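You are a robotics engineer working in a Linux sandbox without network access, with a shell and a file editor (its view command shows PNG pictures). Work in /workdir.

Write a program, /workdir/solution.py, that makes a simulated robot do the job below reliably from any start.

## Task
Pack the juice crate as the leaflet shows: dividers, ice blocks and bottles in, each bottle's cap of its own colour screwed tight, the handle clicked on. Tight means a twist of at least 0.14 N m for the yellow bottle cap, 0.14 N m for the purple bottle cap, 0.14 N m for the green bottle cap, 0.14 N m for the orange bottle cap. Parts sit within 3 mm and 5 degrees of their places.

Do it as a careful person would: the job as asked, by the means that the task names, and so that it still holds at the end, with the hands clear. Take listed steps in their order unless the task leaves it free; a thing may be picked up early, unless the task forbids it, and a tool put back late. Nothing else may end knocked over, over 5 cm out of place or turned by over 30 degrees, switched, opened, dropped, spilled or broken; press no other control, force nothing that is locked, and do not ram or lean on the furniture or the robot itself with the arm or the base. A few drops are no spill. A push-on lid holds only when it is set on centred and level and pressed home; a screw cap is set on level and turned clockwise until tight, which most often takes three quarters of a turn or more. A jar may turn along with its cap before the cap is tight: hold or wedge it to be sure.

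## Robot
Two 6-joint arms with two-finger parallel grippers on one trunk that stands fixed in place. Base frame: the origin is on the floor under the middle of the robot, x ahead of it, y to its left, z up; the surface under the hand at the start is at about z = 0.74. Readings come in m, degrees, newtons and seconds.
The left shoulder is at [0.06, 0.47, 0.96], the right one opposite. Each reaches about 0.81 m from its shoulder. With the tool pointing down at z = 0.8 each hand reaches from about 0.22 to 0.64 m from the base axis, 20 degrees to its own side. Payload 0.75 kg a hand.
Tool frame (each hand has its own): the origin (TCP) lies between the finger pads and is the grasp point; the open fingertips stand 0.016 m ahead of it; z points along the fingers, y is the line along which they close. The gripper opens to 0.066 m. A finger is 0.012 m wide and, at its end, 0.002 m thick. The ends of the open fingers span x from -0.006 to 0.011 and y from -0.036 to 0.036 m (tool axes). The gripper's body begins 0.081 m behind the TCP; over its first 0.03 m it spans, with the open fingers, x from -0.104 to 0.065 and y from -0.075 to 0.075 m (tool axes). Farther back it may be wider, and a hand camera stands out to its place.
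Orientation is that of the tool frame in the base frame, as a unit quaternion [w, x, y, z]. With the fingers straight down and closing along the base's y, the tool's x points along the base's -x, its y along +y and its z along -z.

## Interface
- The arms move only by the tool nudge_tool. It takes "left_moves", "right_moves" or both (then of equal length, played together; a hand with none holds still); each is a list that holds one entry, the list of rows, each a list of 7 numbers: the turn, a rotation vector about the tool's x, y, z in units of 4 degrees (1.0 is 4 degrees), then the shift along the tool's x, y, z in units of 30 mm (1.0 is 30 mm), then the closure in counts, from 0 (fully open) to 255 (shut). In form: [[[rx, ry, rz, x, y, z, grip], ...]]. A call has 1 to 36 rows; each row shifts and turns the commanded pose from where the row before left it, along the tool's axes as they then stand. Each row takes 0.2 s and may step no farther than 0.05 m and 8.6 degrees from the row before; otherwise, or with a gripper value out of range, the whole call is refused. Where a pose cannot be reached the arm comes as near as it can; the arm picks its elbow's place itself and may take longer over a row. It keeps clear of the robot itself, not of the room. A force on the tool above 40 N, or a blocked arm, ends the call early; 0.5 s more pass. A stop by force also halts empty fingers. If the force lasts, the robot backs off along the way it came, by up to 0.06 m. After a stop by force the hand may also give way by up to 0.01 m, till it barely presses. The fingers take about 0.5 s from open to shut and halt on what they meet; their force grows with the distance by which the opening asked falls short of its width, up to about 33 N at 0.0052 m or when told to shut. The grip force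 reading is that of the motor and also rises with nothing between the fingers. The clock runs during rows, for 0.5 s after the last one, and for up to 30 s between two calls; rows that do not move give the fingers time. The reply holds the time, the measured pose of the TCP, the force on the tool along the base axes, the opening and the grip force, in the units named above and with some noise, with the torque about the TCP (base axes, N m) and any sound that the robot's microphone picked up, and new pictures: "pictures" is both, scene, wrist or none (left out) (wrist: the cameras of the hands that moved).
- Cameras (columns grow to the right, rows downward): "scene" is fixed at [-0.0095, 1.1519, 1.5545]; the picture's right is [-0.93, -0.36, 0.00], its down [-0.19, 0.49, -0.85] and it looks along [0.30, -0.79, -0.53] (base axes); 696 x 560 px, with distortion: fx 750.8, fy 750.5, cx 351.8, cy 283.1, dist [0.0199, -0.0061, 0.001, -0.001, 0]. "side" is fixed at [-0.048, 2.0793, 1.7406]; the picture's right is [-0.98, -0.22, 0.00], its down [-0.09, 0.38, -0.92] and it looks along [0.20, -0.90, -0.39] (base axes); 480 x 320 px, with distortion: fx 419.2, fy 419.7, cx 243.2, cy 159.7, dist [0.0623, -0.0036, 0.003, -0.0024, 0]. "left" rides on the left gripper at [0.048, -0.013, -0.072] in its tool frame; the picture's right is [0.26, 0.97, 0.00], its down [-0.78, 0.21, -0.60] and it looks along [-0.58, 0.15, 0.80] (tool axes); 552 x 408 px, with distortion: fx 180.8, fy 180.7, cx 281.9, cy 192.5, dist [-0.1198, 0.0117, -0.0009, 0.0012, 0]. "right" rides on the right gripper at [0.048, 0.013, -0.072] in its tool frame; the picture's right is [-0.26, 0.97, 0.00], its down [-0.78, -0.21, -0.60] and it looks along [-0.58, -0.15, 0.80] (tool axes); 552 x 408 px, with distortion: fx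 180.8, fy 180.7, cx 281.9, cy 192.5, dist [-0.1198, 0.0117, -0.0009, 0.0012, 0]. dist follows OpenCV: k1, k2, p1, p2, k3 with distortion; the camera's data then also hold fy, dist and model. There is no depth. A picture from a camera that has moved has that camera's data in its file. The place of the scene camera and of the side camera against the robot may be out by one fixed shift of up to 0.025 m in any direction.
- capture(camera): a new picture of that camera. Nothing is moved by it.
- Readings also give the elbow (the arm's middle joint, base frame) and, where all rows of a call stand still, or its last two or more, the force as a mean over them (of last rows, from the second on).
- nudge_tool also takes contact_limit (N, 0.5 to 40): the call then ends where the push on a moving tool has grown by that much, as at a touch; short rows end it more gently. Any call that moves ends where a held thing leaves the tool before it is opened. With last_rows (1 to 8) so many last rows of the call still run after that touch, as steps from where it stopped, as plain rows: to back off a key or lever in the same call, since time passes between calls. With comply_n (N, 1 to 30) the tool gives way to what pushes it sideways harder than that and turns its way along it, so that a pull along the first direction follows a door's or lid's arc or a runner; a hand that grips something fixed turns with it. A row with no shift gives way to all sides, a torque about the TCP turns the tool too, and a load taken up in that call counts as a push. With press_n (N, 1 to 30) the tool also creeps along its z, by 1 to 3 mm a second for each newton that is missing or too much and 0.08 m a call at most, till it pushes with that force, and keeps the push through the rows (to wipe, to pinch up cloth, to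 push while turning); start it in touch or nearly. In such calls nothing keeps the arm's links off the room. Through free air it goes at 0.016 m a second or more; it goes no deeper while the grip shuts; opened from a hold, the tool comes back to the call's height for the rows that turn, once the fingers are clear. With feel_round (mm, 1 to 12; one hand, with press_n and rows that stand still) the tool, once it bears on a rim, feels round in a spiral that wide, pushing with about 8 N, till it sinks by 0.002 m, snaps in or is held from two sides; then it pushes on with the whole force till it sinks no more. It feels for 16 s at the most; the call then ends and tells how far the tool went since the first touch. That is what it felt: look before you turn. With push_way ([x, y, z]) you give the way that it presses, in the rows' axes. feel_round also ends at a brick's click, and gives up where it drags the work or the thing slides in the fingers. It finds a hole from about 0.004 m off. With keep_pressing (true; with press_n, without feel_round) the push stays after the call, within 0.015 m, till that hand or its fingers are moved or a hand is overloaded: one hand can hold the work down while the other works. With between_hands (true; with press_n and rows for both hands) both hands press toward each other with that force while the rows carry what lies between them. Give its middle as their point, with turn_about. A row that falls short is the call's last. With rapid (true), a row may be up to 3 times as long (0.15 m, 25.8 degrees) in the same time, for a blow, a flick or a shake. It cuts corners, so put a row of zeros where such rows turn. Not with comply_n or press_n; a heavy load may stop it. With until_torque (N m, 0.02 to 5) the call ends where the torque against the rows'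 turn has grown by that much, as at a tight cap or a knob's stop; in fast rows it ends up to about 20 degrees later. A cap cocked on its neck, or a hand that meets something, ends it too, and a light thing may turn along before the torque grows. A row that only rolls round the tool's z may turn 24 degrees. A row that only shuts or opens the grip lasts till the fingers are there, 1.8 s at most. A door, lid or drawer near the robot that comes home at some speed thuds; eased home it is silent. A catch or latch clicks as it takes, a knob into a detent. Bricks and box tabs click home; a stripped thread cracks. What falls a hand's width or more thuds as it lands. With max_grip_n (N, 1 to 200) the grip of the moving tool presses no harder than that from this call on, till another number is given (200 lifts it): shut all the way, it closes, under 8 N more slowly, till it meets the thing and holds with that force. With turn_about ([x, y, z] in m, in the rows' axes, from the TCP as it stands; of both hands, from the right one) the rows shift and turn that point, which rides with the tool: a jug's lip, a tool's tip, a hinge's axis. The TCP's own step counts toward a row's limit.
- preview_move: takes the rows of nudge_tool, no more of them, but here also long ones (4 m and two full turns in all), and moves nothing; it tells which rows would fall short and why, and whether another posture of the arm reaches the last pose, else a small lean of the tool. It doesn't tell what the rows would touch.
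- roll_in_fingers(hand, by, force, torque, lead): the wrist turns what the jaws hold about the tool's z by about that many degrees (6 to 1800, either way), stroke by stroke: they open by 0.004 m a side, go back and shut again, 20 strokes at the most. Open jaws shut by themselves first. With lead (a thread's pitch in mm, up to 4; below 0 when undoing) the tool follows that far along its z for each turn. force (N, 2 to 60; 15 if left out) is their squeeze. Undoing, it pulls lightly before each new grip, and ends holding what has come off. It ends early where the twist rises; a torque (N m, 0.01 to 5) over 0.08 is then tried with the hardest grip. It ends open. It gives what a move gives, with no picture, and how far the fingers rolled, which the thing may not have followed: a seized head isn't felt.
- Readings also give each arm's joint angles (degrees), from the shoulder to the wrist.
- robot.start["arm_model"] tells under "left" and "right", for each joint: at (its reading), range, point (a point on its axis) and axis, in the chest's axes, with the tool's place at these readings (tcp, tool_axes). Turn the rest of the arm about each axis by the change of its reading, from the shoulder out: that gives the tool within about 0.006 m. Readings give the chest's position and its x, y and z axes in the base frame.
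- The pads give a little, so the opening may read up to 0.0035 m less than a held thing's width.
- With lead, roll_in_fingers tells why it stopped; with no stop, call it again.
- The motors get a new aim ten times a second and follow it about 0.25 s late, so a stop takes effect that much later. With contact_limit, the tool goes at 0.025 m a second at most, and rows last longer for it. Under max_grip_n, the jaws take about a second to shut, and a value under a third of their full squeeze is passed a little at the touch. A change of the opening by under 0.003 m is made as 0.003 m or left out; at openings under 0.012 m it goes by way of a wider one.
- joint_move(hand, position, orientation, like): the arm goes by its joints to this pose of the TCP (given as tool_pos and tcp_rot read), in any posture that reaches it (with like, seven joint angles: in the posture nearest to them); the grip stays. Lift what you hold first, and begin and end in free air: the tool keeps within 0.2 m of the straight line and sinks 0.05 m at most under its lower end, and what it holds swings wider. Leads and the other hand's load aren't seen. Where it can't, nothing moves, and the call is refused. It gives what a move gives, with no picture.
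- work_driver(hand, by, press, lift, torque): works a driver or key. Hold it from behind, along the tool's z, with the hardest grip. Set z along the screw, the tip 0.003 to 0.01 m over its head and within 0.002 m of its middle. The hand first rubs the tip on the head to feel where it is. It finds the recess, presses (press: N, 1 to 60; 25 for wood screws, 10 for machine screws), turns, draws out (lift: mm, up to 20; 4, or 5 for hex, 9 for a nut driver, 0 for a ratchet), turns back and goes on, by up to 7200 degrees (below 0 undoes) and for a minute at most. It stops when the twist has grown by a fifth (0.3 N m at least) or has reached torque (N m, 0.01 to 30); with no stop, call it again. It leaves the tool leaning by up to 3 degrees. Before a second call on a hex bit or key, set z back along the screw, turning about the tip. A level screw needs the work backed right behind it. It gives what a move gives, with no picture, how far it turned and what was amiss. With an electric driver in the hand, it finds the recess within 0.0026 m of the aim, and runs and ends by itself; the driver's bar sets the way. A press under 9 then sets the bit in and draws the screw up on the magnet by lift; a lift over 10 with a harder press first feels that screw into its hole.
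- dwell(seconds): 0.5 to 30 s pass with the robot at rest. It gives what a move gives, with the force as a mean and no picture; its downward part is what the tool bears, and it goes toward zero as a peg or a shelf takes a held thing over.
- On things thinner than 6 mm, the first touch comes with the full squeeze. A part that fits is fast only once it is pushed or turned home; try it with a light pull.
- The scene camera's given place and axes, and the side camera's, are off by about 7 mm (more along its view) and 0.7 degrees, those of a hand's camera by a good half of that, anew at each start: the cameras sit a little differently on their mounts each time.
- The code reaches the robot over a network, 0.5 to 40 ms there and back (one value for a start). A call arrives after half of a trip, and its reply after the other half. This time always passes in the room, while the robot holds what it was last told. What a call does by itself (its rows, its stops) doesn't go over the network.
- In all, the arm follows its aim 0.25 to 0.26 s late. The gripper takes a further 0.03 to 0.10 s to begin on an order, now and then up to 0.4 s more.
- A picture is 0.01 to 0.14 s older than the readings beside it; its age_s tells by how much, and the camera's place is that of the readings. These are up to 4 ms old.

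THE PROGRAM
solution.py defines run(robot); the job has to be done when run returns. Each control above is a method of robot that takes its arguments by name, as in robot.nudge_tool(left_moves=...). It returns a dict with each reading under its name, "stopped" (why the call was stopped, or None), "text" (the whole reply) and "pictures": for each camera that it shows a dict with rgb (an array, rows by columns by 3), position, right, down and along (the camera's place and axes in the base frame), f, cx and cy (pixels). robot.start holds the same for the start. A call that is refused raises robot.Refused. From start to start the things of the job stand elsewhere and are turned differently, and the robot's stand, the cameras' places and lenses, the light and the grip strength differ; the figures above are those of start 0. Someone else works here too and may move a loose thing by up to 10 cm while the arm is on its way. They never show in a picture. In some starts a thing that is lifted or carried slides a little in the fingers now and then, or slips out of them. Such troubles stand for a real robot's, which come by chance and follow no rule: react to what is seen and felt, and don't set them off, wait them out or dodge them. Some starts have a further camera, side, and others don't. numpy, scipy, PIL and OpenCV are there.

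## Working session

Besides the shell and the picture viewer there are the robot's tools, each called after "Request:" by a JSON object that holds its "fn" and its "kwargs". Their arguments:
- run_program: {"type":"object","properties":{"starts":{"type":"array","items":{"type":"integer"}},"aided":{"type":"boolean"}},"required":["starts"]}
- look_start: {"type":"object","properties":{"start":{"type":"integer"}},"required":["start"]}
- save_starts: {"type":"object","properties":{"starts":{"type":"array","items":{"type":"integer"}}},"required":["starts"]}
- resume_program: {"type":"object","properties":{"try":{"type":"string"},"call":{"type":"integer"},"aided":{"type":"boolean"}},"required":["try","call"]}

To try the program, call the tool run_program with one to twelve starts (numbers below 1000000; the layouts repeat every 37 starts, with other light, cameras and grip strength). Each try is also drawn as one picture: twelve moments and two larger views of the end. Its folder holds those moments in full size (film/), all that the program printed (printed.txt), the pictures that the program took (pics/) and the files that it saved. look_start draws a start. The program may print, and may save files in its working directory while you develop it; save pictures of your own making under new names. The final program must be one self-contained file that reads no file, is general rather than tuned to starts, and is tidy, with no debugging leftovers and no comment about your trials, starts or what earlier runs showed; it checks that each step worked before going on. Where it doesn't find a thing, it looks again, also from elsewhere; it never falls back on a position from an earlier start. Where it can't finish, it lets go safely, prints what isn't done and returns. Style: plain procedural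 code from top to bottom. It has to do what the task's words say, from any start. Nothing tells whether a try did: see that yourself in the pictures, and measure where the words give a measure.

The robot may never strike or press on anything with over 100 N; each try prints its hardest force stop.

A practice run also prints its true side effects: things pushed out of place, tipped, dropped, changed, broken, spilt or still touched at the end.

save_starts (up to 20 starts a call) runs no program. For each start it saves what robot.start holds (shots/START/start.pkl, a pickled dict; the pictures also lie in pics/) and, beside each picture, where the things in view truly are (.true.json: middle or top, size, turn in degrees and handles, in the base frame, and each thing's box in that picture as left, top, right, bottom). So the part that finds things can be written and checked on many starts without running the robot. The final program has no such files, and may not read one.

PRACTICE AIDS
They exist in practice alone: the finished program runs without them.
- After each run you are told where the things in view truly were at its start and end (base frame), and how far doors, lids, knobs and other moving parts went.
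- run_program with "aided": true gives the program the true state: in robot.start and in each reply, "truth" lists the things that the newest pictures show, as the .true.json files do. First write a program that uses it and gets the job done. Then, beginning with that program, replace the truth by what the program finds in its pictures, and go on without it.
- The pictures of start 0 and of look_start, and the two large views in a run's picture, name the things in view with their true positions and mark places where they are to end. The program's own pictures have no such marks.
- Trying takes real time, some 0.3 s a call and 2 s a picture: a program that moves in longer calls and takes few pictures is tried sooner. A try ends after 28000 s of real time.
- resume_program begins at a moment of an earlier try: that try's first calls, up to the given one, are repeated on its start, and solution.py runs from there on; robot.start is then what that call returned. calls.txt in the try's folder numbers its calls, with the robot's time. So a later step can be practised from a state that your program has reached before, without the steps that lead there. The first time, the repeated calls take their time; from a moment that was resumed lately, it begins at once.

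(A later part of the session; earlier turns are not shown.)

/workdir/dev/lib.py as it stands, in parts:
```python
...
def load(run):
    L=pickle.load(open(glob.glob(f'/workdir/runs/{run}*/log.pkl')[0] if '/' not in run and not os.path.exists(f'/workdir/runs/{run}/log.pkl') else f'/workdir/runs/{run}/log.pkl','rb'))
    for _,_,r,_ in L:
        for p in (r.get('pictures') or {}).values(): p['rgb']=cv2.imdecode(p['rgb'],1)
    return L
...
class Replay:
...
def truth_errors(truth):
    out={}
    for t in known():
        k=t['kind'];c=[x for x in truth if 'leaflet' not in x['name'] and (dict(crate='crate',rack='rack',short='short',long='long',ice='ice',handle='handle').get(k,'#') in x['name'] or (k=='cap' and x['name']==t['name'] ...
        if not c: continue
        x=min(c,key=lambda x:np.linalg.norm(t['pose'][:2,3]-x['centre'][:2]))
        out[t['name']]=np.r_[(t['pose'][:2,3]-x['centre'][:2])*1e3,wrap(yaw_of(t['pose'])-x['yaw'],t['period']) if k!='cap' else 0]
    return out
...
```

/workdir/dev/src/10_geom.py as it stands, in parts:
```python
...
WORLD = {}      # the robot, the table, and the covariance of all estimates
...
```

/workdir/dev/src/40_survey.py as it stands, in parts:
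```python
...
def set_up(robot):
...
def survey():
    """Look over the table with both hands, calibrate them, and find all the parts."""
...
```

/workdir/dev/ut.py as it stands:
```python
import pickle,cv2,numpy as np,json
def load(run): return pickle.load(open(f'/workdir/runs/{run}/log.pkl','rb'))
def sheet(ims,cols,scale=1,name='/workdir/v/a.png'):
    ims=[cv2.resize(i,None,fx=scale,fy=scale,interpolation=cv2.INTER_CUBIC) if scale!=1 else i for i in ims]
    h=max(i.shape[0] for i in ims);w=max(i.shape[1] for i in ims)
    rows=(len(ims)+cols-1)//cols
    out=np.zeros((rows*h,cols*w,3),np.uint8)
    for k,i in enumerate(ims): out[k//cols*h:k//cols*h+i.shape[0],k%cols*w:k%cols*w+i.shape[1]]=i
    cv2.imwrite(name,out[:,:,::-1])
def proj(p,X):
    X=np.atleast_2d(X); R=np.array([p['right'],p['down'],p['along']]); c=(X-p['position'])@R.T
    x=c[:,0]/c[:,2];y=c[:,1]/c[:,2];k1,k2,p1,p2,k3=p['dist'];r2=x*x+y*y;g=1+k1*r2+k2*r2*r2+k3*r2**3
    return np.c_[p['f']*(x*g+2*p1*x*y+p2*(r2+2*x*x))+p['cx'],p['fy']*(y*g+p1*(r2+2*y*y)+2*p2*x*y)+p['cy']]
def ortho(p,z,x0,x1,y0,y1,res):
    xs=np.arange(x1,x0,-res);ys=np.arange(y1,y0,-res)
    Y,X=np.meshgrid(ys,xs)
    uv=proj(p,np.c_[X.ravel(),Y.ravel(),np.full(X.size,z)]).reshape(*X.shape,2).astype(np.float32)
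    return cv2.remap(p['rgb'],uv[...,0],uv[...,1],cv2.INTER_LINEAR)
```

```bash
cd /workdir/dev; cat src/20_see.py src/25_things.py
```

```text
# ---------------------------------------------------------------- pictures

# Hue, its half range and the least saturation of each colour.
COLOURS = dict(wood=(31, 9, 0.36), orange=(24, 8, 0.36), yellow=(51, 10, 0.36), green=(85, 18, 0.28),
               teal=(172, 24, 0.16), blue=(209, 14, 0.3), purple=(-33, 24, 0.28))


def develop(picture, tint, camera):
    """A picture made ready for measuring."""
    view = {key: picture[key] for key in ('f', 'fy', 'cx', 'cy', 'dist')}
    view['rgb'] = picture['rgb'].astype(np.float32) / tint.astype(np.float32)
    view['hsv'] = cv2.split(cv2.cvtColor(cv2.GaussianBlur(view['rgb'], (0, 0), 0.6), cv2.COLOR_RGB2HSV))
    view.update(maps={}, camera=camera, hand=None, free=np.ones(view['rgb'].shape[:2], bool))
    return view


def colour_map(view, colour):
    """How much each pixel looks like a colour, from 0 to 1."""
    if colour not in view['maps']:
        hue, saturation, value = view['hsv']
        if colour == 'white':
            result = ramp(saturation, 0.3, 0.15) * ramp(value, 15, 30)
        elif colour == 'dark':
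            result = ramp(value, 105, 70) * ramp(saturation, 0.35, 0.2)
        else:
            middle, half_range, pale = COLOURS[colour]
            result = (ramp(np.abs(wrap(hue - middle)), half_range * 1.6, half_range)
                      * ramp(saturation, pale * 0.55, pale * 1.1) * ramp(value, 10, 20))
        view['maps'][colour] = result.astype(np.float32)
    return view['maps'][colour]


def project(view, points):
    """Pixels of points, and whether they are in the picture."""
    local = (points - view['camera'][:3, 3]) @ view['camera'][:3, :3]
    depth = np.maximum(local[:, 2], 1e-3)
    x, y = local[:, 0] / depth, local[:, 1] / depth
    k1, k2, p1, p2, k3 = view['dist']
    r2 = np.minimum(x * x + y * y, 9.0)
    gain = 1 + r2 * (k1 + r2 * (k2 + r2 * k3))
    u = view['f'] * (x * gain + 2 * p1 * x * y + p2 * (r2 + 2 * x * x)) + view['cx']
    v = view['fy'] * (y * gain + p1 * (r2 + 2 * y * y) + 2 * p2 * x * y) + view['cy']
    rows, columns = view['free'].shape
    inside = (local[:, 2] > 0.01) & (r2 < 4.5) & (u > 3) & (v > 3) & (u < columns - 4) & (v < rows - 4)
    return np.c_[u, v], inside


def in_sight(view, points, free=None):
    """Pixels of points, and whether they are in the picture and not behind the hand."""
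    pixels, inside = project(view, points)
    columns, rows = np.round(pixels * inside[:, None]).astype(int).T
    return pixels, inside & (view['free'] if free is None else free)[rows, columns]


def pixel_slopes(view, points):
    """How the pixels of points change as the points move: n x 2 x 3."""
    pixels = project(view, points)[0]
    return np.stack([(project(view, points + step)[0] - pixels) / 1e-5 for step in np.eye(3) * 1e-5], 2)


def sample(image, pixels):
    pixels = np.asarray(pixels, np.float32)
    return cv2.remap(image, pixels[..., 0], pixels[..., 1], cv2.INTER_LINEAR, borderMode=cv2.BORDER_REPLICATE)


def silhouette(view, things, margin):
    """The pixels that things cover, with a margin."""
    mask = np.zeros(view['free'].shape, np.uint8)
    for thing in things:
        pixels, inside = project(view, apply(thing['pose'], thing['shape']['points']))
        for owner in np.unique(thing['shape']['owners'][inside]):
            corners = np.clip(pixels[thing['shape']['owners'] == owner], -3000, 3000).astype(np.int32)
            cv2.fillConvexPoly(mask, cv2.convexHull(corners), 1)
    return cv2.dilate(mask, np.ones((2 * margin + 1,) * 2)) > 0


def cast(origin, targets, things):
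    """Rays from origin through targets: where each first meets a thing (1 is its target), with colour and normal."""
    reach = np.full(len(targets), np.inf)
    colours = np.full(len(targets), 'none', object)
    normals = np.zeros((len(targets), 3))
    for thing in things:
        rotation = thing['pose'][:3, :3]
        start = (origin - thing['pose'][:3, 3]) @ rotation
        ways = (targets - origin) @ rotation
        units = unit(ways)
        for solid in thing['shape']['solids']:
            offset = solid['centre'] - start
            near = np.flatnonzero(offset @ offset - (units @ offset) ** 2 < solid['radius'] ** 2)
            if not len(near):
                continue
            rates = ways[near] @ solid['normals'].T
            crossings = (solid['offsets'] - solid['normals'] @ start) / np.where(rates == 0, 1e-12, rates)
            entries = np.where(rates < 0, crossings, -np.inf)
            entry, leaving = entries.max(1), np.where(rates < 0, np.inf, crossings).min(1)
            met = (entry < leaving) & (entry > 0) & (entry < reach[near])
            rays = near[met]
            reach[rays], colours[rays] = entry[met], solid['colour']
            normals[rays] = solid['normals'][entries[met].argmax(1)] @ rotation.T
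    return reach, colours, normals


def visible_edges(view, thing, scenery):
    """Points on the edges that a thing should show in a picture, with the colours to either side."""
    model, rotation = thing['shape'], thing['pose'][:3, :3]
    eye = view['camera'][:3, 3]
    points = apply(thing['pose'], model['points'])
    sight = unit(points - eye) @ rotation
    first, second = -np.sum(model['first'] * sight, 1), -np.sum(model['second'] * sight, 1)
    crease = (np.minimum(first, second) > 0) & (np.sum(model['first'] * model['second'], 1) < 0.5)
    chosen = np.flatnonzero((first * second < 0) | crease)
    chosen = chosen[in_sight(view, points[chosen])[1]]
    if len(chosen) < 3:
        return None
    points = points[chosen]
    across = unit(np.cross(sight[chosen], model['tangents'][chosen]))
    across *= np.sign(np.sum(across * (model['first'] + model['second'])[chosen], 1) + 1e-9)[:, None]
    across = across @ rotation.T
    distance = np.linalg.norm(points - eye, axis=1)
    aside = across * (distance * 1.2 / view['f'])[:, None]
    reach, colours, normals = cast(eye, np.concatenate([points, points - aside, points + aside]), scenery)
    reach, colours, normals = reach.reshape(3, -1), colours.reshape(3, -1), normals.reshape(3, -1, 3)
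    gap = np.abs(np.minimum(reach[1], 9) - np.minimum(reach[2], 9)) * distance
    shows = (colours[1] != colours[2]) | (np.sum(normals[1] * normals[2], 1) < 0.6) | (gap > 0.03)
    keep = shows & ((1 - reach[0]) * distance < 0.0005) & (colours[1] != 'steel')
    keep &= np.isin(colours[1], [solid['colour'] for solid in model['solids']])
    if keep.sum() < 3:
        return None
    return dict(index=chosen[keep], across=across[keep], inner=colours[1][keep], outer=colours[2][keep])


def likeness(view, colours, pixels):
    """How much each row of pixels looks like its colour, from 0 to 1."""
    result = np.zeros(pixels.shape[:2], np.float32)
    for colour in set(colours) - {'none', 'steel'}:
        rows = colours == colour
        result[rows] = sample(colour_map(view, colour), pixels[rows])
    return result


def find_edges(view, thing, edges, search):
    """Look across each expected edge for the real one, up to search pixels away."""
    model = thing['shape']
    points = apply(thing['pose'], model['points'][edges['index']])
    pixels, slopes = project(view, points)[0], pixel_slopes(view, points)
    along = np.einsum('nij,nj->ni', slopes, model['tangents'][edges['index']] @ thing['pose'][:3, :3].T)
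    size = np.minimum(np.linalg.norm(along, axis=1) * model['lengths'][edges['index']] / 3, 1)
    along = unit(along)
    normal = np.c_[-along[:, 1], along[:, 0]]
    normal *= np.sign(np.einsum('ni,nij,nj->n', normal, slopes, edges['across']))[:, None]
    offsets = np.arange(-round(2 * search) - 5, round(2 * search) + 6) / 2
    line = pixels[:, None] + offsets[None, :, None] * normal[:, None]
    profile = sum(sample(view['rgb'], line + along[:, None] * side) for side in (-1, 0, 1)) / 3
    change = np.linalg.norm(profile[:, 3:] + profile[:, 2:-1] - profile[:, 1:-2] - profile[:, :-3], axis=2)
    change = (change[:, 1:] + change[:, :-1]) / 4
    before, middle, after = change[:, 2:-4], change[:, 3:-3], change[:, 4:-2]
    inner, outer = likeness(view, edges['inner'], line), likeness(view, edges['outer'], line)
    within, beyond = slice(1, -9), slice(9, -1)
    plain = edges['inner'] == edges['outer']
    fall = np.maximum(inner[:, within] - inner[:, beyond], 0)
    rise = np.maximum(outer[:, beyond] - outer[:, within], 0) * inner[:, within]
    shading = 0.5 * inner[:, within] * inner[:, beyond] * (search <= 3)
    strength = middle / (middle + 0.12 * profile[:, 5:-5].mean(2) + 5)
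    score = np.where(plain[:, None], shading, np.maximum(fall, rise)) * strength
    score *= (middle >= before) * (middle > after) * np.exp(-0.5 * (offsets[5:-5] / search) ** 2)
    score *= sample(view['free'].astype(np.uint8), line[:, 5:-5])
    rows, best = np.arange(len(points)), score.argmax(1)
    before, middle, after = before[rows, best], middle[rows, best], after[rows, best]
    found = score[rows, best] > 0.1
    shift = offsets[5:-5][best] + 0.25 * (after - before) / np.maximum(2 * middle - before - after, 1e-6)
    weight = found * np.minimum(score[rows, best] * 2.5, 1) * size * np.where(plain, 0.4, 1)
    return dict(thing=thing, index=edges['index'], normal=normal, target=np.sum(normal * pixels, 1) + shift * found,
                counts=size * ~plain * (edges['inner'] != 'white'), weight=weight, search=search)


def edge_errors(view, match):
    """Distances in pixels from the found edges, the points, and how the distances grow as the points move."""
    points = apply(match['thing']['pose'], match['thing']['shape']['points'][match['index']])
    errors = np.sum(match['normal'] * project(view, points)[0], 1) - match['target']
    return errors, points, np.einsum('ni,nij->nj', match['normal'], pixel_slopes(view, points))


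# ---------------------------------------------------------------- the parts and what is known of them

# For each kind: the turn after which it looks the same, its mass, and the upright blocks that the hands keep
# clear of (x, y, half length, half width, corner radius and top, in millimetres).
KINDS = dict(
    crate=dict(period=180, mass=0.45, blocks=[(0, -59.6, 93, 5, 0, 66), (0, 59.6, 93, 5, 0, 66),
                                              (-88, 0, 5, 64, 0, 66), (88, 0, 5, 64, 0, 66),
                                              (-104, 0, 11, 14, 0, 80), (104, 0, 11, 14, 0, 80)]),
    rack=dict(period=360, mass=0.15, blocks=[(0, 0, 50, 62, 0, 22)]),
    short=dict(period=180, mass=0.02, blocks=[(0, 0, 58, 2.5, 0, 58)]),
    long=dict(period=180, mass=0.03, blocks=[(0, 0, 86.5, 2.5, 0, 58)]),
    ice=dict(period=90, mass=0.18, blocks=[(0, 0, 23.5, 23.5, 10, 97), (0, 0, 8, 8, 8, 104)]),
    bottle=dict(period=90, mass=0.22, blocks=[(0, 0, 24, 24, 9, 98), (0, 0, 16, 16, 16, 122)]),
    cap=dict(period=10, mass=0.005, blocks=[(0, 0, 20, 20, 20, 16)]),
    handle=dict(period=180, mass=0.08, blocks=[(0, 0, 116, 11, 0, 128)]))
JUICES = ('green', 'yellow', 'purple', 'orange')

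NEW_PLACE = spread((0, 0, 8), (25, 25, 0))
LOOSE = spread((0, 0, 2), (3, 3, 0))
RESTING = spread((0, 0, 0.15), (0.15, 0.15, 0))
IN_RACK = spread((1.5, 0.2, 0.4), (1.5, 0.4, 0.2))


def add_part(name, kind, solids):
    start = len(WORLD['covariance'])
    WORLD['covariance'] = block_diag(WORLD['covariance'], np.zeros((6, 6)))
    THINGS[name] = dict(KINDS[kind], name=name, kind=kind, shape=shape(solids), columns=slice(start, start + 6),
                        slopes=np.eye(6), parent=None, local=None, pose=None, wander=RESTING, lost=False,
                        packed=False, support=0, expected=0)
    return THINGS[name]


def add_parts():
    add_part('crate', 'crate', crate_solids())
    rack = add_part('rack', 'rack', rack_solids())
    for name, kind, offset, solids in (
            ('first short divider', 'short', -0.042, divider_solids((-58, -3.1, 3.1, 58), (0, 29))),
            ('second short divider', 'short', 0, divider_solids((-58, -3.1, 3.1, 58), (0, 29))),
            ('long divider', 'long', 0.042, divider_solids((-86.6, -31.6, -25.4, 25.4, 31.6, 86.6), (29, 58)))):
        divider = add_part(name, kind, solids)
        divider.update(parent=rack, local=pose((0, offset, 0.006)), wander=IN_RACK / 25)
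        loosen(divider, IN_RACK)
    for colour in JUICES:
        add_part(colour + ' bottle', 'bottle', bottle_solids(colour))
    for name in ('first ice block', 'second ice block'):
        add_part(name, 'ice', ice_solids())
    add_part('handle', 'handle', handle_solids())
    for colour in JUICES:
        add_part(colour + ' cap', 'cap', [cylinder(19.6, (0, 15.7), colour, steps=8)])


def known():
    return [thing for thing in THINGS.values() if thing['pose'] is not None]


def lineage(node):
    """A thing or a hand, and all that it rides on."""
    return [node] + lineage(node['parent']) if node else []


def rides_on(thing, carrier):
    return any(node is carrier for node in lineage(thing))


def located(node):
    if 'joints' in node:
        return node['pose']
    base = located(node['parent']) if node['parent'] else np.eye(4)
    return None if base is None or node['local'] is None else base @ node['local']


def refresh():
    for hand in HANDS.values():
        hand['pose'] = true_tool(hand, hand['joints'])
    for thing in THINGS.values():
        thing['pose'] = located(thing)


def loosen(thing, covariance):
    WORLD['covariance'][thing['columns'], thing['columns']] += covariance


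def put(thing, where, parent, covariance, wander=RESTING):
    """Give a thing a new pose, on the table or riding on a parent."""
    thing.update(parent=parent, local=inverse(parent['pose']) @ where if parent else where, wander=wander, lost=False)
    WORLD['covariance'][thing['columns']] = 0
    WORLD['covariance'][:, thing['columns']] = 0
    loosen(thing, covariance)
    refresh()


# ---------------------------------------------------------------- measuring

def fit(view, things, scenery, nodes, prior):
    """Shift the nodes (hands and things), within their joint covariance, till the edges of the things match the
    picture. Gives the new covariance, and notes for each thing how much of its outline was found."""
    ends = np.cumsum([node['slopes'].shape[1] for node in nodes])
    columns = {id(node): slice(end - node['slopes'].shape[1], end) for node, end in zip(nodes, ends)}

    def rows_for(thing, points, slopes):
        rows = np.zeros((len(points), len(prior)))
        for sign, first in ((1, thing), (-1, view['hand'])):
            for node in lineage(first):
                if id(node) in columns:
                    rotation, origin = node['pose'][:3, :3], node['pose'][:3, 3]
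                    levers = np.c_[np.cross(points - origin, slopes) @ rotation, slopes @ rotation]
                    rows[:, columns[id(node)]] += sign * levers @ node['slopes']
        return rows

    shown = []
    for thing in things:
        thing.update(support=0, expected=0)
        edges = visible_edges(view, thing, scenery)
        if edges:
            points = apply(thing['pose'], thing['shape']['points'][edges['index']])
            rows = rows_for(thing, points, edges['across'] * view['f']
                            / np.linalg.norm(points - view['camera'][:3, 3], axis=1, keepdims=True))
            doubt = np.sqrt(np.mean(np.sum(rows @ prior * rows, 1)) + 1e-9)
            shown.append(dict(thing=thing, edges=edges, search=np.clip(3 * doubt, 3, 25)))
    moved, posterior, matches, rounds = np.zeros(len(prior)), prior, [], 2
    while shown and rounds:
        matches = [find_edges(view, item['thing'], item['edges'], item['search']) for item in shown]
        for scale in (0.6, 0.35, 0.25):
            system, pull = np.zeros_like(prior), np.zeros(len(prior))
            for match in matches:
                errors, points, slopes = edge_errors(view, match)
                rows = rows_for(match['thing'], points, slopes)
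                weights = match['weight'] / (1 + (errors / scale / match['search']) ** 2) ** 2 * 3 / match['search']
                system += rows.T @ (rows * weights[:, None])
                pull -= rows.T @ (errors * weights)
            posterior = np.linalg.solve(np.eye(len(prior)) + prior @ system, prior)
            step = posterior @ (system @ moved + pull) - moved
            moved += step
            for node in nodes:
                if 'joints' in node:
                    node['errors'] += step[columns[id(node)]]
                    node['pose'] = true_tool(node, node['joints'])
                elif node['local'] is not None:
                    node['local'] = node['local'] @ twisted(step[columns[id(node)]])
            for thing in things:
                thing['pose'] = located(thing)
            if view['hand']:
                view['camera'] = view['hand']['pose'] @ view['hand']['mount']
        rounds -= all(item['search'] == 3 for item in shown)
        for item in shown:
            if item['search'] > 3:
                item['edges'] = visible_edges(view, item['thing'], scenery) or item['edges']
            item['search'] = max(3, item['search'] * 0.6)
    for match in matches:
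        close = (match['weight'] > 0) & (np.abs(edge_errors(view, match)[0]) < 1.2)
        expected = match['counts'].sum()
        match['thing'].update(expected=expected, support=match['counts'][close].sum() / max(expected, 1e-6))
    view['matches'] = matches
    return (posterior + posterior.T) / 2


def stand_in(model, where):
    return dict(shape=model, local=where, pose=where, parent=None, slopes=np.eye(6))


def told_camera(picture):
    axes = Rotation.from_matrix(np.c_[picture['right'], picture['down'], picture['along']])
    return pose(picture['position'], axes.as_matrix())


def find_tint(picture):
    """The colour cast of a camera, from the grey of the table."""
    view = develop(picture, np.ones(3), told_camera(picture))
    plan = GRID[40:95, 70:250].reshape(-1, 2)
    pixels, shown = project(view, np.c_[plan, np.full(len(plan), TABLE)])
    colours = sample(cv2.blur(view['rgb'], (5, 5)), pixels[None, shown & (pixels[:, 1] < 130)])[0] + 1
    shares = colours / colours.mean(1, keepdims=True)
    tint = np.median(shares, 0)
    for share in (70, 50, 40):
        distances = np.linalg.norm(shares - tint, axis=1)
        tint = np.median(shares[distances <= np.percentile(distances, share)], 0)
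    return tint


def find_mount(hand, reply):
    """Where a camera really sits on its hand, from the outline of the fingers, and how well that outline fits."""
    picture = reply['pictures'][hand['name']]
    told = inverse(read_tool(hand, reply)) @ told_camera(picture)
    view = develop(picture, hand['tint'], told)
    fingers = stand_in(shape(finger_solids(hand['width']), 0.0012), np.eye(4))
    edges = visible_edges(view, fingers, [fingers])
    points, across = fingers['shape']['points'][edges['index']], edges['across'] * 0.0012
    shifts = np.stack(np.meshgrid(*[np.arange(-10, 10.1, 2) * 1e-3] * 3), -1).reshape(-1, 1, 3)
    light = np.log(cv2.GaussianBlur(view['hsv'][2], (0, 0), 1.5) + 20)
    sides = []
    for side in (-across, across):
        pixels, inside = project(view, (points + side + shifts).reshape(-1, 3))
        sides.append(np.where(inside.reshape(len(shifts), -1), sample(light, pixels.reshape(len(shifts), -1, 2)), np.nan))
    best = np.nan_to_num(np.clip(sides[1] - sides[0], -0.5, 0.5)).mean(1).argmax()
    fingers = stand_in(fingers['shape'], pose(shifts[best, 0]))
    for _ in range(2):
        fit(view, [fingers], [fingers], [fingers], respread(spread(0.8, 1.5), inverse(told)))
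    return inverse(fingers['pose']) @ told, fingers['support']


def view_of(hand, reply):
    view = develop(reply['pictures'][hand['name']], hand['tint'], hand['pose'] @ hand['mount'])
    view['free'] = ~silhouette(view, [stand_in(shape(finger_solids(hand['width'])), hand['pose'])], 3)
    view['free'][312:] = False
    view.update(hand=hand, joints=hand['joints'])
    return view


def measure(view):
    """Bring the hand and all known things into line with a picture."""
    view['hand']['slopes'] = error_slopes(view['hand'])
    for thing in known():
        loosen(thing, thing['wander'])
    things = [thing for thing in known() if not thing['lost']]
    WORLD['covariance'] = fit(view, things, things, [*HANDS.values(), *THINGS.values()], WORLD['covariance'])
    refresh()


def seen(thing):
    """Whether the last picture showed a thing where it is thought to be."""
    return thing['expected'] > 6 and thing['support'] > 0.5


def missed(thing):
    """Whether the last picture should have shown a thing, and did not."""
    return thing['expected'] > 12 and thing['support'] < 0.3


# ---------------------------------------------------------------- finding things

CELL = 0.005
GRID = np.stack(np.meshgrid(np.arange(0.12, 0.82, CELL), np.arange(-0.8, 0.75, CELL), indexing='ij'), -1)


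def assembly(thing):
    """The shape of a thing with all that rides on it."""
    solids = []
    for part in THINGS.values():
        if rides_on(part, thing):
            frame = np.eye(4)
            for node in lineage(part)[:-len(lineage(thing))]:
                frame = node['local'] @ frame
            solids += [placed(solid, frame) for solid in part['shape']['solids']]
    return shape(solids)


def colour_plan(views, frees, colour, height):
    """A plan of the table at a height: above zero where the pictures show the colour, below where they do not."""
    points = np.c_[GRID.reshape(-1, 2), np.full(GRID.size // 2, TABLE + height)]
    total, count = np.zeros((2, *GRID.shape[:2]), np.float32)
    for view, free in zip(views, frees):
        pixels, shown = in_sight(view, points, free)
        shown = (shown & (np.linalg.norm(points - view['camera'][:3, 3], axis=1) < 0.6)).reshape(total.shape)
        total += (sample(colour_map(view, colour), pixels.reshape(GRID.shape)) - 0.3) * shown
        count += shown
    return cv2.GaussianBlur(total / np.maximum(count, 1), (0, 0), 0.6)


def likely_places(model, period, views, others, near):
    """The few poses on the table at which the colours of a model agree best with the pictures."""
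    frees = [view['free'] & ~silhouette(view, others, 2) for view in views]
    fine = np.arange(-0.1375, 0.138, CELL / 2)
    section = np.stack(np.meshgrid(fine, fine, indexing='ij'), -1)
    yaws = np.arange(0, period, 10)
    scores, total = np.zeros((len(yaws), *GRID.shape[:2]), np.float32), 0
    for height in np.array([0.12, 0.42, 0.68, 0.92]) * model['points'][:, 2].max():
        for colour in sorted({solid['colour'] for solid in model['solids']} & set(COLOURS)):
            inside = np.zeros(section.shape[:2], np.uint8)
            for solid in model['solids']:
                if solid['colour'] == colour:
                    sides = section @ solid['normals'][:, :2].T + height * solid['normals'][:, 2]
                    inside[np.all(sides < solid['offsets'], -1)] = 1
            if not inside.any():
                continue
            hull = cv2.fillConvexPoly(0 * inside, cv2.convexHull(cv2.findNonZero(inside)), 1)
            around = cv2.dilate(hull, np.ones((15, 15))) - cv2.dilate(hull, np.ones((5, 5)))
            stencil = (inside / inside.sum() - 0.5 * around / around.sum()).astype(np.float32)
            plan = colour_plan(views, frees, colour, height)
            for i, yaw in enumerate(yaws):
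                middle = (len(fine) - 1) / 2
                turned = cv2.warpAffine(stencil, cv2.getRotationMatrix2D((middle, middle), float(yaw), 1), stencil.shape)
                scores[i] += cv2.filter2D(plan, -1, 4 * cv2.blur(turned, (2, 2))[1::2, 1::2])
            total += 1
    best, places = scores.max(0) / total, []
    if near is not None:
        best[np.linalg.norm(GRID - near[:2, 3], axis=-1) > 0.2] = 0
    while best.max() > 0.17 and len(places) < 4:
        cell = np.unravel_index(best.argmax(), best.shape)
        places.append(standing(*GRID[cell], yaws[scores[(slice(None), *cell)].argmax()]))
        best[np.linalg.norm(GRID - GRID[cell], axis=-1) < 0.03] = 0
    return places


def detect(thing, views, needed=1, near=None):
    """The pose of a thing on the table that so many of the pictures bear out, or None."""
    model = assembly(thing)
    others = [other for other in known() if not rides_on(other, thing) and not other['lost']]
    best, best_worth = None, 0
    for place in likely_places(model, thing['period'], views, others, near):
        trials = []
        for view in sorted(views, key=lambda view: np.linalg.norm(view['camera'][:3, 3] - place[:3, 3])):
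            pixels, shown = in_sight(view, apply(place, model['points']))
            if shown.mean() > 0.6 and len(trials) < 2 * needed:
                trial = stand_in(model, place)
                fit(dict(view, hand=None), [trial], others + [trial], [trial], spread((2, 2, 6), (8, 8, 6)))
                if trial['expected'] > 6:
                    trials.append(trial)
        good = [trial for trial in trials if trial['support'] > 0.55 and tilt_of(trial['pose']) < 12
                and abs(trial['pose'][2, 3] - TABLE) < 0.03]
        if len(good) >= needed and 2 * len(good) >= len(trials):
            worth = np.mean([trial['support'] for trial in trials]) + 0.05 * len(good)
            if worth > best_worth:
                best, best_worth = upright(good[0]['pose']), worth
    return best
```

```bash
cd /workdir/dev; cat src/30_arms.py src/40_survey.py src/99_dev.py lib.py t7.py build.sh
```

```text
# ---------------------------------------------------------------- the arms

LINKS = (((0, 0, 0), UP), ((0, 0, 0), ACROSS), ((0.06, 0, 0.3), ACROSS),
         ((0, 0, 0.3), UP), ((0, 0, 0), ACROSS), ((0, 0, 0), UP))
HAND_LENGTH = 0.1997
OPENING = 0.066
LOWEST, HIGHEST = np.array([[-150, -95, 30, -130, 10, -170], [150, 66, 165, 130, 120, 170]])
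SAG = np.array([0, -0.9, -0.5, 0, -0.3, 0])               # how far each joint's aim lies from where it rests
PLAY = np.array([0.18, 0.7, 0.5, 0.12, 0.24, 0.3])        # how far friction holds it back, either way
LINK_MASSES = ((0.8, 1, (0.02, 0, 0.2)), (0.7, 2, (0, 0, 0.15)), (0.9, 5, (-0.01, 0, 0.1)))

# An arm's errors: joint offsets, give under its own weight and under a load, the places of its shoulder and its
# tool, and a passing rest that holds only near the present posture.
PASSING = spread(0.15, 0.6)
ARM_SPREAD = block_diag(np.diag(np.square([1, 1.2, 1.2, 2.5, 2.5, 2.5, 0.1, 0.15, 0.4, 0.4, 0.15, 0.2, 0.6, 0.6])),
                        spread(0.4, 3), spread((0.3, 0.3, 1), 1), PASSING)


def joint_frames(hand, joints):
    """The frames of the six joints and of the tool."""
    frames = [pose(hand['shoulder'])]
    for (offset, axis), angle in zip(LINKS, joints):
        frames.append(frames[-1] @ pose(offset, turn(axis, angle)))
    return frames[1:] + [frames[-1] @ pose((0, 0, HAND_LENGTH))]


def arm_joints(hand, tools):
    """The joint angles for tool poses, elbow up. Out of reach, the elbow comes out straight."""
    x, y, z = np.moveaxis(tools[..., :3, 3] - HAND_LENGTH * tools[..., :3, 2] - hand['shoulder'], -1, 0)
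    upper, fore, kink = np.hypot(0.06, 0.3), 0.3, np.arctan2(0.06, 0.3)
    swing = np.arctan2(y, x)
    bend = np.arccos(np.clip((x * x + y * y + z * z - upper ** 2 - fore ** 2) / (2 * upper * fore), -1, 1))
    pitch = np.arctan2(np.hypot(x, y), z) - np.arctan2(fore * np.sin(bend), upper + fore * np.cos(bend)) + bend
    along = np.stack([np.cos(swing) * np.sin(pitch), np.sin(swing) * np.sin(pitch), np.cos(pitch)], -1)
    aside = np.stack([-np.sin(swing), np.cos(swing), 0 * swing], -1)
    wrist = np.stack([np.cross(aside, along), aside, along], -2) @ tools[..., :3, :3]
    return np.degrees(np.stack([swing, pitch - bend - kink, bend + kink,
                                np.arctan2(wrist[..., 1, 2], wrist[..., 0, 2]),
                                np.arccos(np.clip(wrist[..., 2, 2], -1, 1)),
                                np.arctan2(wrist[..., 2, 1], -wrist[..., 2, 0])], -1))


def effort(hand, tools):
    """How awkward tool poses are for an arm: infinite where it cannot take them."""
    joints = arm_joints(hand, tools)
    cost = (3 * ramp(joints[..., 2], 70, 30) ** 2 + 2 * ramp(joints[..., 4], 35, 10) ** 2
            + 2 * ramp(joints[..., 2], 135, 165) ** 2 + 2 * ramp(np.abs(joints[..., 5]), 110, 170) ** 2
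            + (joints[..., 3] / 100) ** 2)
    return np.where(np.all((joints > LOWEST) & (joints < HIGHEST), -1), cost, np.inf)


def weight_torques(frames, masses):
    """The torques that masses (kg, joint, place on its link) put on the four joints that bear them."""
    torques = np.zeros(6)
    for mass, link, place in masses:
        for joint in range(1, min(link, 4) + 1):
            arm = apply(frames[link], place) - frames[joint][:3, 3]
            axis = frames[joint][:3, :3] @ LINKS[joint][1]
            torques[joint] += 9.81 * mass * (arm[0] * axis[1] - arm[1] * axis[0])
    return torques[1:5]


def true_tools(hand, joints, error_sets):
    """Where the tool really is at these joint readings, for each set of errors."""
    frames = joint_frames(hand, joints)
    own = weight_torques(frames, LINK_MASSES)
    load = weight_torques(frames, [(hand['load'], 6, (0, 0, 0))])
    shoulder, tools = pose(hand['shoulder']), []
    for errors in error_sets:
        angles = joints + errors[:6]
        angles[1:5] += errors[6:10] * own + errors[10:14] * load
        tools.append(shoulder @ twisted(errors[14:20]) @ inverse(shoulder) @ joint_frames(hand, angles)[-1]
                     @ twisted(errors[20:26] + errors[26:]))
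    return tools


def true_tool(hand, joints):
    return true_tools(hand, joints, [hand['errors']])[0]


def error_slopes(hand):
    """How the true tool pose changes with each of the arm's errors."""
    tools = true_tools(hand, hand['joints'], hand['errors'] + 1e-5 * np.eye(len(hand['errors'])))
    changes = inverse(hand['pose']) @ np.array(tools)
    return np.c_[rotvec(changes[:, :3, :3]), changes[:, :3, 3]].T / 1e-5


def read_tool(hand, reply):
    w, x, y, z = reply[hand['name'] + '_tcp_rot']
    return pose(reply[hand['name'] + '_tool_pos'], Rotation.from_quat([x, y, z, w]).as_matrix())


def drift(hand, before):
    """Forget an arm's passing error by as much as it has moved."""
    stays = np.exp(-np.linalg.norm(hand['joints'] - before) / 40)
    passing = slice(hand['columns'].stop - 6, hand['columns'].stop)
    hand['errors'][-6:] *= stays
    WORLD['covariance'][passing] *= stays
    WORLD['covariance'][:, passing] *= stays
    WORLD['covariance'][passing, passing] += (1 - stays ** 2) * PASSING
    refresh()


def take_in(reply):
    """Note the readings of a reply."""
    for hand in HANDS.values():
        before, hand['joints'] = hand['joints'], arm_joints(hand, read_tool(hand, reply))
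        hand.update(width=reply[hand['name'] + '_width'], force=np.array(reply[hand['name'] + '_force']))
        drift(hand, before)
    return reply


def nudge(hand, steps, picture=False, **options):
    """Play steps, which are twists in the tool's frame, with the grip as it is asked for."""
    closure = float(np.clip(255 * (1 - hand['opening'] / OPENING), 0, 255))
    rows = []
    for step in steps:
        count = 1 + int(max(np.linalg.norm(step[3:]) / 0.048, np.degrees(np.linalg.norm(step[:3])) / 8.4))
        for part in range(count):
            shift = twisted(step * part / count)[:3, :3].T @ step[3:]
            rows.append([*(np.degrees(step[:3]) / 4 / count).tolist(), *(shift / 0.03 / count).tolist(), closure])
    while True:
        now, rows = rows[:36], rows[36:]
        shots = dict(pictures='wrist') if picture and not rows else {}
        reply = take_in(WORLD['robot'].nudge_tool(**{hand['name'] + '_moves': [now]}, **shots, **options))
        if reply['stopped'] or not rows:
            return reply


def rest(rows):
    return [np.zeros(6)] * rows


def follow(hand, tools, picture=False, pause=0, **options):
    """Take the tool through true poses. Each joint's aim leads it by its friction, so that it keeps to the way."""
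    goals = arm_joints(hand, np.array(tools))
    last = goals[-1].copy()
    for _ in range(3):
        last += wrap(goals[-1] - arm_joints(hand, true_tool(hand, last)))
    first = wrap(hand['joints'] - arm_joints(hand, hand['pose']))
    goals += first + np.linspace(0, 1, len(goals) + 1)[1:, None] * (last - goals[-1] - first)
    joints, lead, steps = hand['joints'], hand['lead'], []
    aim = joint_frames(hand, joints + SAG + lead)[-1]
    for goal in goals:
        lead = np.clip(lead + 4 * (goal - joints), -PLAY, PLAY)
        joints, before, aim = goal, aim, joint_frames(hand, goal + SAG + lead)[-1]
        steps.append(twist_of(inverse(before) @ aim))
    reply = nudge(hand, steps + rest(pause), picture, **options)
    hand['lead'] = 0 * lead if reply['stopped'] else np.clip(lead + joints - hand['joints'], -PLAY, PLAY)
    return reply


def line(start, end, stride=0.03, spins=0):
    """Poses along a straight line. They turn about the vertical the short way, or with whole spins more."""
    change = end[:3, :3] @ start[:3, :3].T
    yaw = np.degrees(np.arctan2(change[1, 0] - change[0, 1], change[0, 0] + change[1, 1]))
    lean = np.degrees(rotvec(turn(UP, -yaw) @ change))
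    yaw += 360 * spins
    way = end[:3, 3] - start[:3, 3]
    count = 1 + int(max(np.linalg.norm(way) / stride, np.hypot(yaw, np.linalg.norm(lean)) / 7))
    return [pose(start[:3, 3] + share * way, turn(UP, share * yaw) @ turn(lean, share) @ start[:3, :3])
            for share in np.arange(1, count + 1) / count]


def settle(hand, goal, tolerance=0.001, tries=4):
    """Trim the tool onto a pose that it is close to."""
    for _ in range(tries):
        distance, angle = apart(hand['pose'], goal)
        if distance < tolerance and angle < tolerance * 500:
            break
        follow(hand, line(hand['pose'], goal, 0.01), pause=1)


def set_grip(hand, opening, picture=False):
    hand['opening'] = opening
    return nudge(hand, rest(2), picture)


# ---------------------------------------------------------------- the survey

# Places of the left hand (x, y, z, heading, tilt) that show its half of the table; the right hand mirrors them.
LOOKOUTS = ((0.36, 0.14, 1.02, -25, 20), (0.46, 0.2, 1.0, -10, 30), (0.4, 0.25, 1.02, -95, 5),
            (0.48, 0.42, 1.0, 0, 25), (0.42, 0.42, 1.01, 80, 15), (0.3, 0.47, 1.02, 0, 0))


def lookout(hand, x, y, z, heading, tilt):
    return pose((x, hand['side'] * y, z), pointing(hand['side'] * heading, tilt))


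def set_up(robot):
    start = robot.start
    HANDS.clear()
    THINGS.clear()
    WORLD.update(robot=robot, covariance=block_diag(ARM_SPREAD, ARM_SPREAD))
    for i, (name, side) in enumerate((('left', 1), ('right', -1))):
        size = len(ARM_SPREAD)
        hand = HANDS[name] = dict(
            name=name, side=side, shoulder=np.add(start['chest position'], start['arm_model'][name]['point'][1]),
            errors=np.zeros(size), slopes=np.zeros((6, size)), columns=slice(i * size, (i + 1) * size),
            lead=np.zeros(6), load=0, opening=OPENING, parent=None, held=None)
        hand['joints'] = arm_joints(hand, read_tool(hand, start))
    add_parts()
    take_in(start)


def calibrate_camera(hand, replies):
    hand['tint'] = np.median([find_tint(reply['pictures'][hand['name']]) for reply in replies], 0)
    mounts = sorted((find_mount(hand, reply) for reply in replies), key=lambda found: -found[1])
    best = mounts[0][0]
    hand['mount'] = best @ twisted(np.median([twist_of(inverse(best) @ mount) for mount, _ in mounts[:3]], 0))


def find_edge(views):
    """The x of the table's front edge: the innermost long, straight change of shade before the parts."""
    xs, ys = np.arange(0.12, 0.36, 0.002), np.arange(-0.45, 0.45, 0.005)
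    plan = np.stack(np.meshgrid(xs, ys, [TABLE], indexing='ij'), -1)[:, :, 0]
    steps = []
    for view in views:
        pixels, shown = in_sight(view, plan.reshape(-1, 3))
        shade = np.log(sample(view['hsv'][2], pixels.reshape(*plan.shape[:2], 2)) + 10)
        shade[~shown.reshape(shade.shape)] = np.nan
        steps.append(np.minimum(np.abs(shade[4:] - shade[:-4]), 0.25))
    steps = np.concatenate(steps, 1)
    strength = np.nansum(steps, 1) / (np.isfinite(steps).sum(1) + 20)
    xs = xs[2:-2]
    strength[xs > min(thing['pose'][0, 3] for thing in known()) - 0.015] = 0
    peaks = (strength > 0.6 * strength.max()) & (strength >= np.roll(strength, 1)) & (strength >= np.roll(strength, -1))
    return xs[peaks].max()


def loose_parts():
    return [thing for thing in THINGS.values() if thing['parent'] is None]


def survey():
    """Look over the table with both hands, calibrate them, and find all the parts."""
    views, votes = [], dict.fromkeys(THINGS, 0)
    for hand in HANDS.values():
        replies = [follow(hand, line(hand['pose'], lookout(hand, *place)), True, 1) for place in LOOKOUTS]
        calibrate_camera(hand, [WORLD['robot'].start] + replies[:3])
        for reply in replies:
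            hand['joints'], last = arm_joints(hand, read_tool(hand, reply)), hand['joints']
            drift(hand, last)
            view = view_of(hand, reply)
            views.append(view)
            measure(view)
            fresh = False
            for thing in loose_parts():
                if thing['pose'] is None and thing['kind'] != 'cap':
                    place = detect(thing, [view])
                    if place is not None:
                        put(thing, place, None, NEW_PLACE)
                        fresh = True
            if fresh:
                measure(view)
            for thing in known():
                votes[thing['name']] += int(seen(thing)) - int(missed(thing))
    for view in views:
        view['camera'] = true_tool(view['hand'], view['joints']) @ view['hand']['mount']
    doubtful = [thing for thing in loose_parts() if votes[thing['name']] < 2]
    for thing in doubtful:
        thing['local'] = None
    refresh()
    for thing in doubtful:
        place = detect(thing, views, 2)
        if place is not None:
            put(thing, place, None, LOOSE)
    WORLD.update(edge=find_edge(views), views=views, votes=votes)


# ---- development harness
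import pickle, time, traceback, os
np.set_printoptions(precision=2, suppress=True, linewidth=220)
class Logged:
    def __init__(s, robot):
        s.robot = robot; s.Refused = robot.Refused; s.start = robot.start; s.log = [('start', {}, s.strip(robot.start), None)]; s.last = robot.start; s.t0 = time.time()
    def strip(s, r):
        r = dict(r)
        if r.get('pictures'): r['pictures'] = {k: dict(p, rgb=cv2.imencode('.png', p['rgb'])[1]) for k, p in r['pictures'].items() if k in ('left', 'right')}
        return r
    def __getattr__(s, name):
        def call(**kw):
            state = snapshot()
            r = getattr(s.robot, name)(**kw); s.last = r
            s.log.append((name, kw, s.strip(r), state)); return r
        return call
def snapshot():
    return dict(hands={n: {k: np.copy(h[k]) for k in ('pose', 'errors', 'mount', 'tint', 'lead', 'joints', 'load') if k in h} for n, h in HANDS.items()},
                things={n: dict(pose=t['pose'], parent=t['parent'] and t['parent']['name'], support=t['support'], expected=t['expected'], lost=t['lost']) for n, t in THINGS.items()})
_notes = []
def note(*a):
    R = WORLD['robot']; _notes.append('%d %.0fs ' % (len(R.log) - 1, R.last['t']) + ' '.join(('%.4g' % x if isinstance(x, (float, np.floating)) else str(x)) for x in a))
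    open('notes.txt', 'a').write(_notes[-1] + '\n')
_run = run
def run(robot):
    R = Logged(robot)
    try: _run(R)
    except Exception: print(traceback.format_exc()[-1500:])
    R.log.append(('end', {}, {}, snapshot()))
    print('calls', len(R.log), 'wall %.0f' % (time.time() - R.t0))
    pickle.dump(R.log, open('log.pkl', 'wb'))
import glob,pickle,json,time,sys
for f in sorted(glob.glob('/workdir/dev/src/[1-8]*.py')): exec(compile(open(f).read(),f,'exec'))
from ut import sheet
np.set_printoptions(precision=2,suppress=True,linewidth=200)
def load(run):
    L=pickle.load(open(glob.glob(f'/workdir/runs/{run}*/log.pkl')[0] if '/' not in run and not os.path.exists(f'/workdir/runs/{run}/log.pkl') else f'/workdir/runs/{run}/log.pkl','rb'))
    for _,_,r,_ in L:
        for p in (r.get('pictures') or {}).values(): p['rgb']=cv2.imdecode(p['rgb'],1)
    return L
import os
class Replay:
    replay=True;Refused=RuntimeError
    def __init__(s,L): s.L=L;s.start=L[0][2];s.i=0;s.log=[0];s.last=s.start
    def __getattr__(s,name):
        def call(**kw):
            s.i+=1
            if s.i>=len(s.L)-1: raise StopIteration
            s.log.append(0);s.last=s.L[s.i][2];return s.last
        return call
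def note(*a): print(WORLD['robot'].i,*[('%.4g'%x if isinstance(x,(float,np.floating)) else x) for x in a])
COL={'lemon':'yellow','beetroot':'purple','apple':'green','carrot':'orange'}
def truth_errors(truth):
    out={}
    for t in known():
        k=t['kind'];c=[x for x in truth if 'leaflet' not in x['name'] and (dict(crate='crate',rack='rack',short='short',long='long',ice='ice',handle='handle').get(k,'#') in x['name'] or (k=='cap' and x['name']==t['name'].replace('cap','bottle cap')) or (k=='bottle' and x['name'].endswith('bottle') and COL[x['name'].split()[0]] in t['name']))]
        if not c: continue
        x=min(c,key=lambda x:np.linalg.norm(t['pose'][:2,3]-x['centre'][:2]))
        out[t['name']]=np.r_[(t['pose'][:2,3]-x['centre'][:2])*1e3,wrap(yaw_of(t['pose'])-x['yaw'],t['period']) if k!='cap' else 0]
    return out
def draw(v,scale=2,crop=None):
    im=cv2.resize(np.clip(v['rgb'],0,255).astype(np.uint8),None,fx=scale,fy=scale,interpolation=cv2.INTER_CUBIC)
    for m in v.get('matches',[]):
        e,pts,_=edge_errors(v,m); px=project(v,pts)[0]
        for p,ee,w,c in zip(px,e,m['weight'],m['counts']):
            col=(255,0,0) if w==0 else ((0,255,255) if c==0 else (0,255,0)) if abs(ee)<0.8 else (255,0,255)
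            cv2.circle(im,tuple(int(x) for x in np.round(((p+0.5)*scale-0.5)*4)),3,col,-1,cv2.LINE_AA,2)
    if crop: im=im[int(crop[1]*scale):int(crop[3]*scale),int(crop[0]*scale):int(crop[2]*scale)]
    return im
from lib import *
for run in sys.argv[1:]:
    L=load(run);t=time.time();set_up(Replay(L));survey()
    E=truth_errors(L[0][2]['truth']);A=np.array(list(E.values()));P=np.array([THINGS[n]['pose'][:2,3] for n in E])
    X=np.c_[np.tile(np.eye(2),(len(P),1)),(P[:,::-1]*[-1,1]).ravel()];x=np.linalg.lstsq(X,A[:,:2].ravel(),rcond=None)[0];res=A[:,:2]-(X@x).reshape(-1,2)
    print(run,'%.0fs'%(time.time()-t),'missing',[n for n,t in THINGS.items() if t['pose'] is None],'shift',A.mean(0),'res max %.1f rms %.1f'%(np.abs(res).max(),res.std()),'yaw max %.1f'%np.abs(A[:,2]).max(),'edge %.3f'%WORLD['edge'],list(WORLD['votes'].values()))
    print('   ',*[h['errors'][:6] for h in HANDS.values()],np.array([np.mean([m['thing']['support'] for m in v['matches']] or [0]) for v in WORLD['views'][5::6]]))
#!/bin/bash
# usage: build.sh [test file]  -> /workdir/solution.py (development build)
cd /workdir/dev; cat src/[1-8]*.py $1 src/99_dev.py > /workdir/solution.py; python -m py_compile /workdir/solution.py
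```

```bash
cd /workdir/dev; cat > t8.py <<'E'
from lib import *
for run in sys.argv[1:]:
    L=load(run);set_up(Replay(L));survey()
    E=truth_errors(L[0][2]['truth'])
    print(run,{n:e for n,e in E.items() if abs(e[2])>3}, 'edge',WORLD['edge'])
E
python t8.py 005_start1 005_start3 005_start6 & python t8.py 005_start8 005_start13 005_start16; wait; python - <<'E'
import pickle
T=pickle.load(open('/workdir/dev/truths.pkl','rb'))
for x in T[0]: print({k:v for k,v in x.items() if k!='box'})
E
```

```text
005_start8 {} edge 0.30400000000000016
005_start13 {'green bottle': array([ -3.59,  -6.42, -32.54]), 'orange bottle': array([-3.02, -1.74, -3.08])} edge 0.2520000000000001
005_start16 {} edge 0.30000000000000016
005_start1 {'green bottle': array([-9.  , -7.42, -7.47])} edge 0.2440000000000001
005_start3 {'green bottle': array([3.21, 2.67, 4.47]), 'yellow bottle': array([ 3.76,  2.46, 10.9 ])} edge 0.2540000000000001
005_start6 {'purple bottle': array([ 1.5 , -1.76, -4.17])} edge 0.2520000000000001
{'name': 'juice crate', 'centre': [0.516, -0.005, 0.78], 'size': [0.23, 0.129, 0.08], 'yaw': -179.0, 'tilt': 0, 'foot_top_z': [0.74, 0.82]}
{'name': 'short divider', 'centre': [0.463, 0.234, 0.775], 'size': [0.116, 0.005, 0.058], 'yaw': -105.0, 'tilt': 0, 'foot_top_z': [0.746, 0.804]}
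{'name': 'short divider', 'centre': [0.504, 0.223, 0.775], 'size': [0.116, 0.005, 0.058], 'yaw': -105.0, 'tilt': 0, 'foot_top_z': [0.746, 0.804]}
{'name': 'long divider', 'centre': [0.544, 0.211, 0.775], 'size': [0.173, 0.005, 0.058], 'yaw': -105.0, 'tilt': 0, 'foot_top_z': [0.746, 0.804]}
{'name': 'ice block', 'centre': [0.533, 0.524, 0.792], 'size': [0.047, 0.047, 0.104], 'yaw': -147.0, 'tilt': 0, 'foot_top_z': [0.74, 0.844]}
{'name': 'ice block', 'centre': [0.309, 0.42, 0.792], 'size': [0.047, 0.047, 0.104], 'yaw': 22.0, 'tilt': 0, 'foot_top_z': [0.74, 0.844]}
{'name': 'lemon juice bottle', 'centre': [0.514, -0.182, 0.8], 'size': [0.048, 0.048, 0.121], 'yaw': 7.0, 'tilt': 0, 'foot_top_z': [0.74, 0.861]}
{'name': 'beetroot juice bottle', 'centre': [0.403, -0.352, 0.8], 'size': [0.048, 0.048, 0.121], 'yaw': -16.0, 'tilt': 0, 'foot_top_z': [0.74, 0.861]}
{'name': 'apple juice bottle', 'centre': [0.591, -0.408, 0.8], 'size': [0.048, 0.048, 0.121], 'yaw': -127.0, 'tilt': 0, 'foot_top_z': [0.74, 0.861]}
{'name': 'carrot juice bottle', 'centre': [0.33, -0.298, 0.8], 'size': [0.048, 0.048, 0.121], 'yaw': -168.0, 'tilt': 0, 'foot_top_z': [0.74, 0.861]}
{'name': 'yellow bottle cap', 'centre': [0.319, -0.062, 0.748], 'size': [0.04, 0.04, 0.017], 'yaw': 84.0, 'tilt': 0, 'foot_top_z': [0.74, 0.757]}
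{'name': 'purple bottle cap', 'centre': [0.399, -0.191, 0.748], 'size': [0.04, 0.04, 0.017], 'yaw': 66.0, 'tilt': 0, 'foot_top_z': [0.74, 0.757]}
{'name': 'green bottle cap', 'centre': [0.359, 0.22, 0.748], 'size': [0.04, 0.04, 0.017], 'yaw': -174.0, 'tilt': 0, 'foot_top_z': [0.74, 0.757]}
{'name': 'orange bottle cap', 'centre': [0.479, -0.404, 0.748], 'size': [0.04, 0.04, 0.017], 'yaw': 169.0, 'tilt': 0, 'foot_top_z': [0.74, 0.757]}
{'name': 'carrying handle', 'centre': [0.566, 0.362, 0.804], 'size': [0.232, 0.024, 0.128], 'yaw': -7.0, 'tilt': 0, 'foot_top_z': [0.74, 0.868]}
{'name': 'divider rack', 'centre': [0.504, 0.223, 0.751], 'size': [0.1, 0.124, 0.022], 'yaw': -105.0, 'tilt': 0, 'foot_top_z': [0.74, 0.762]}
```

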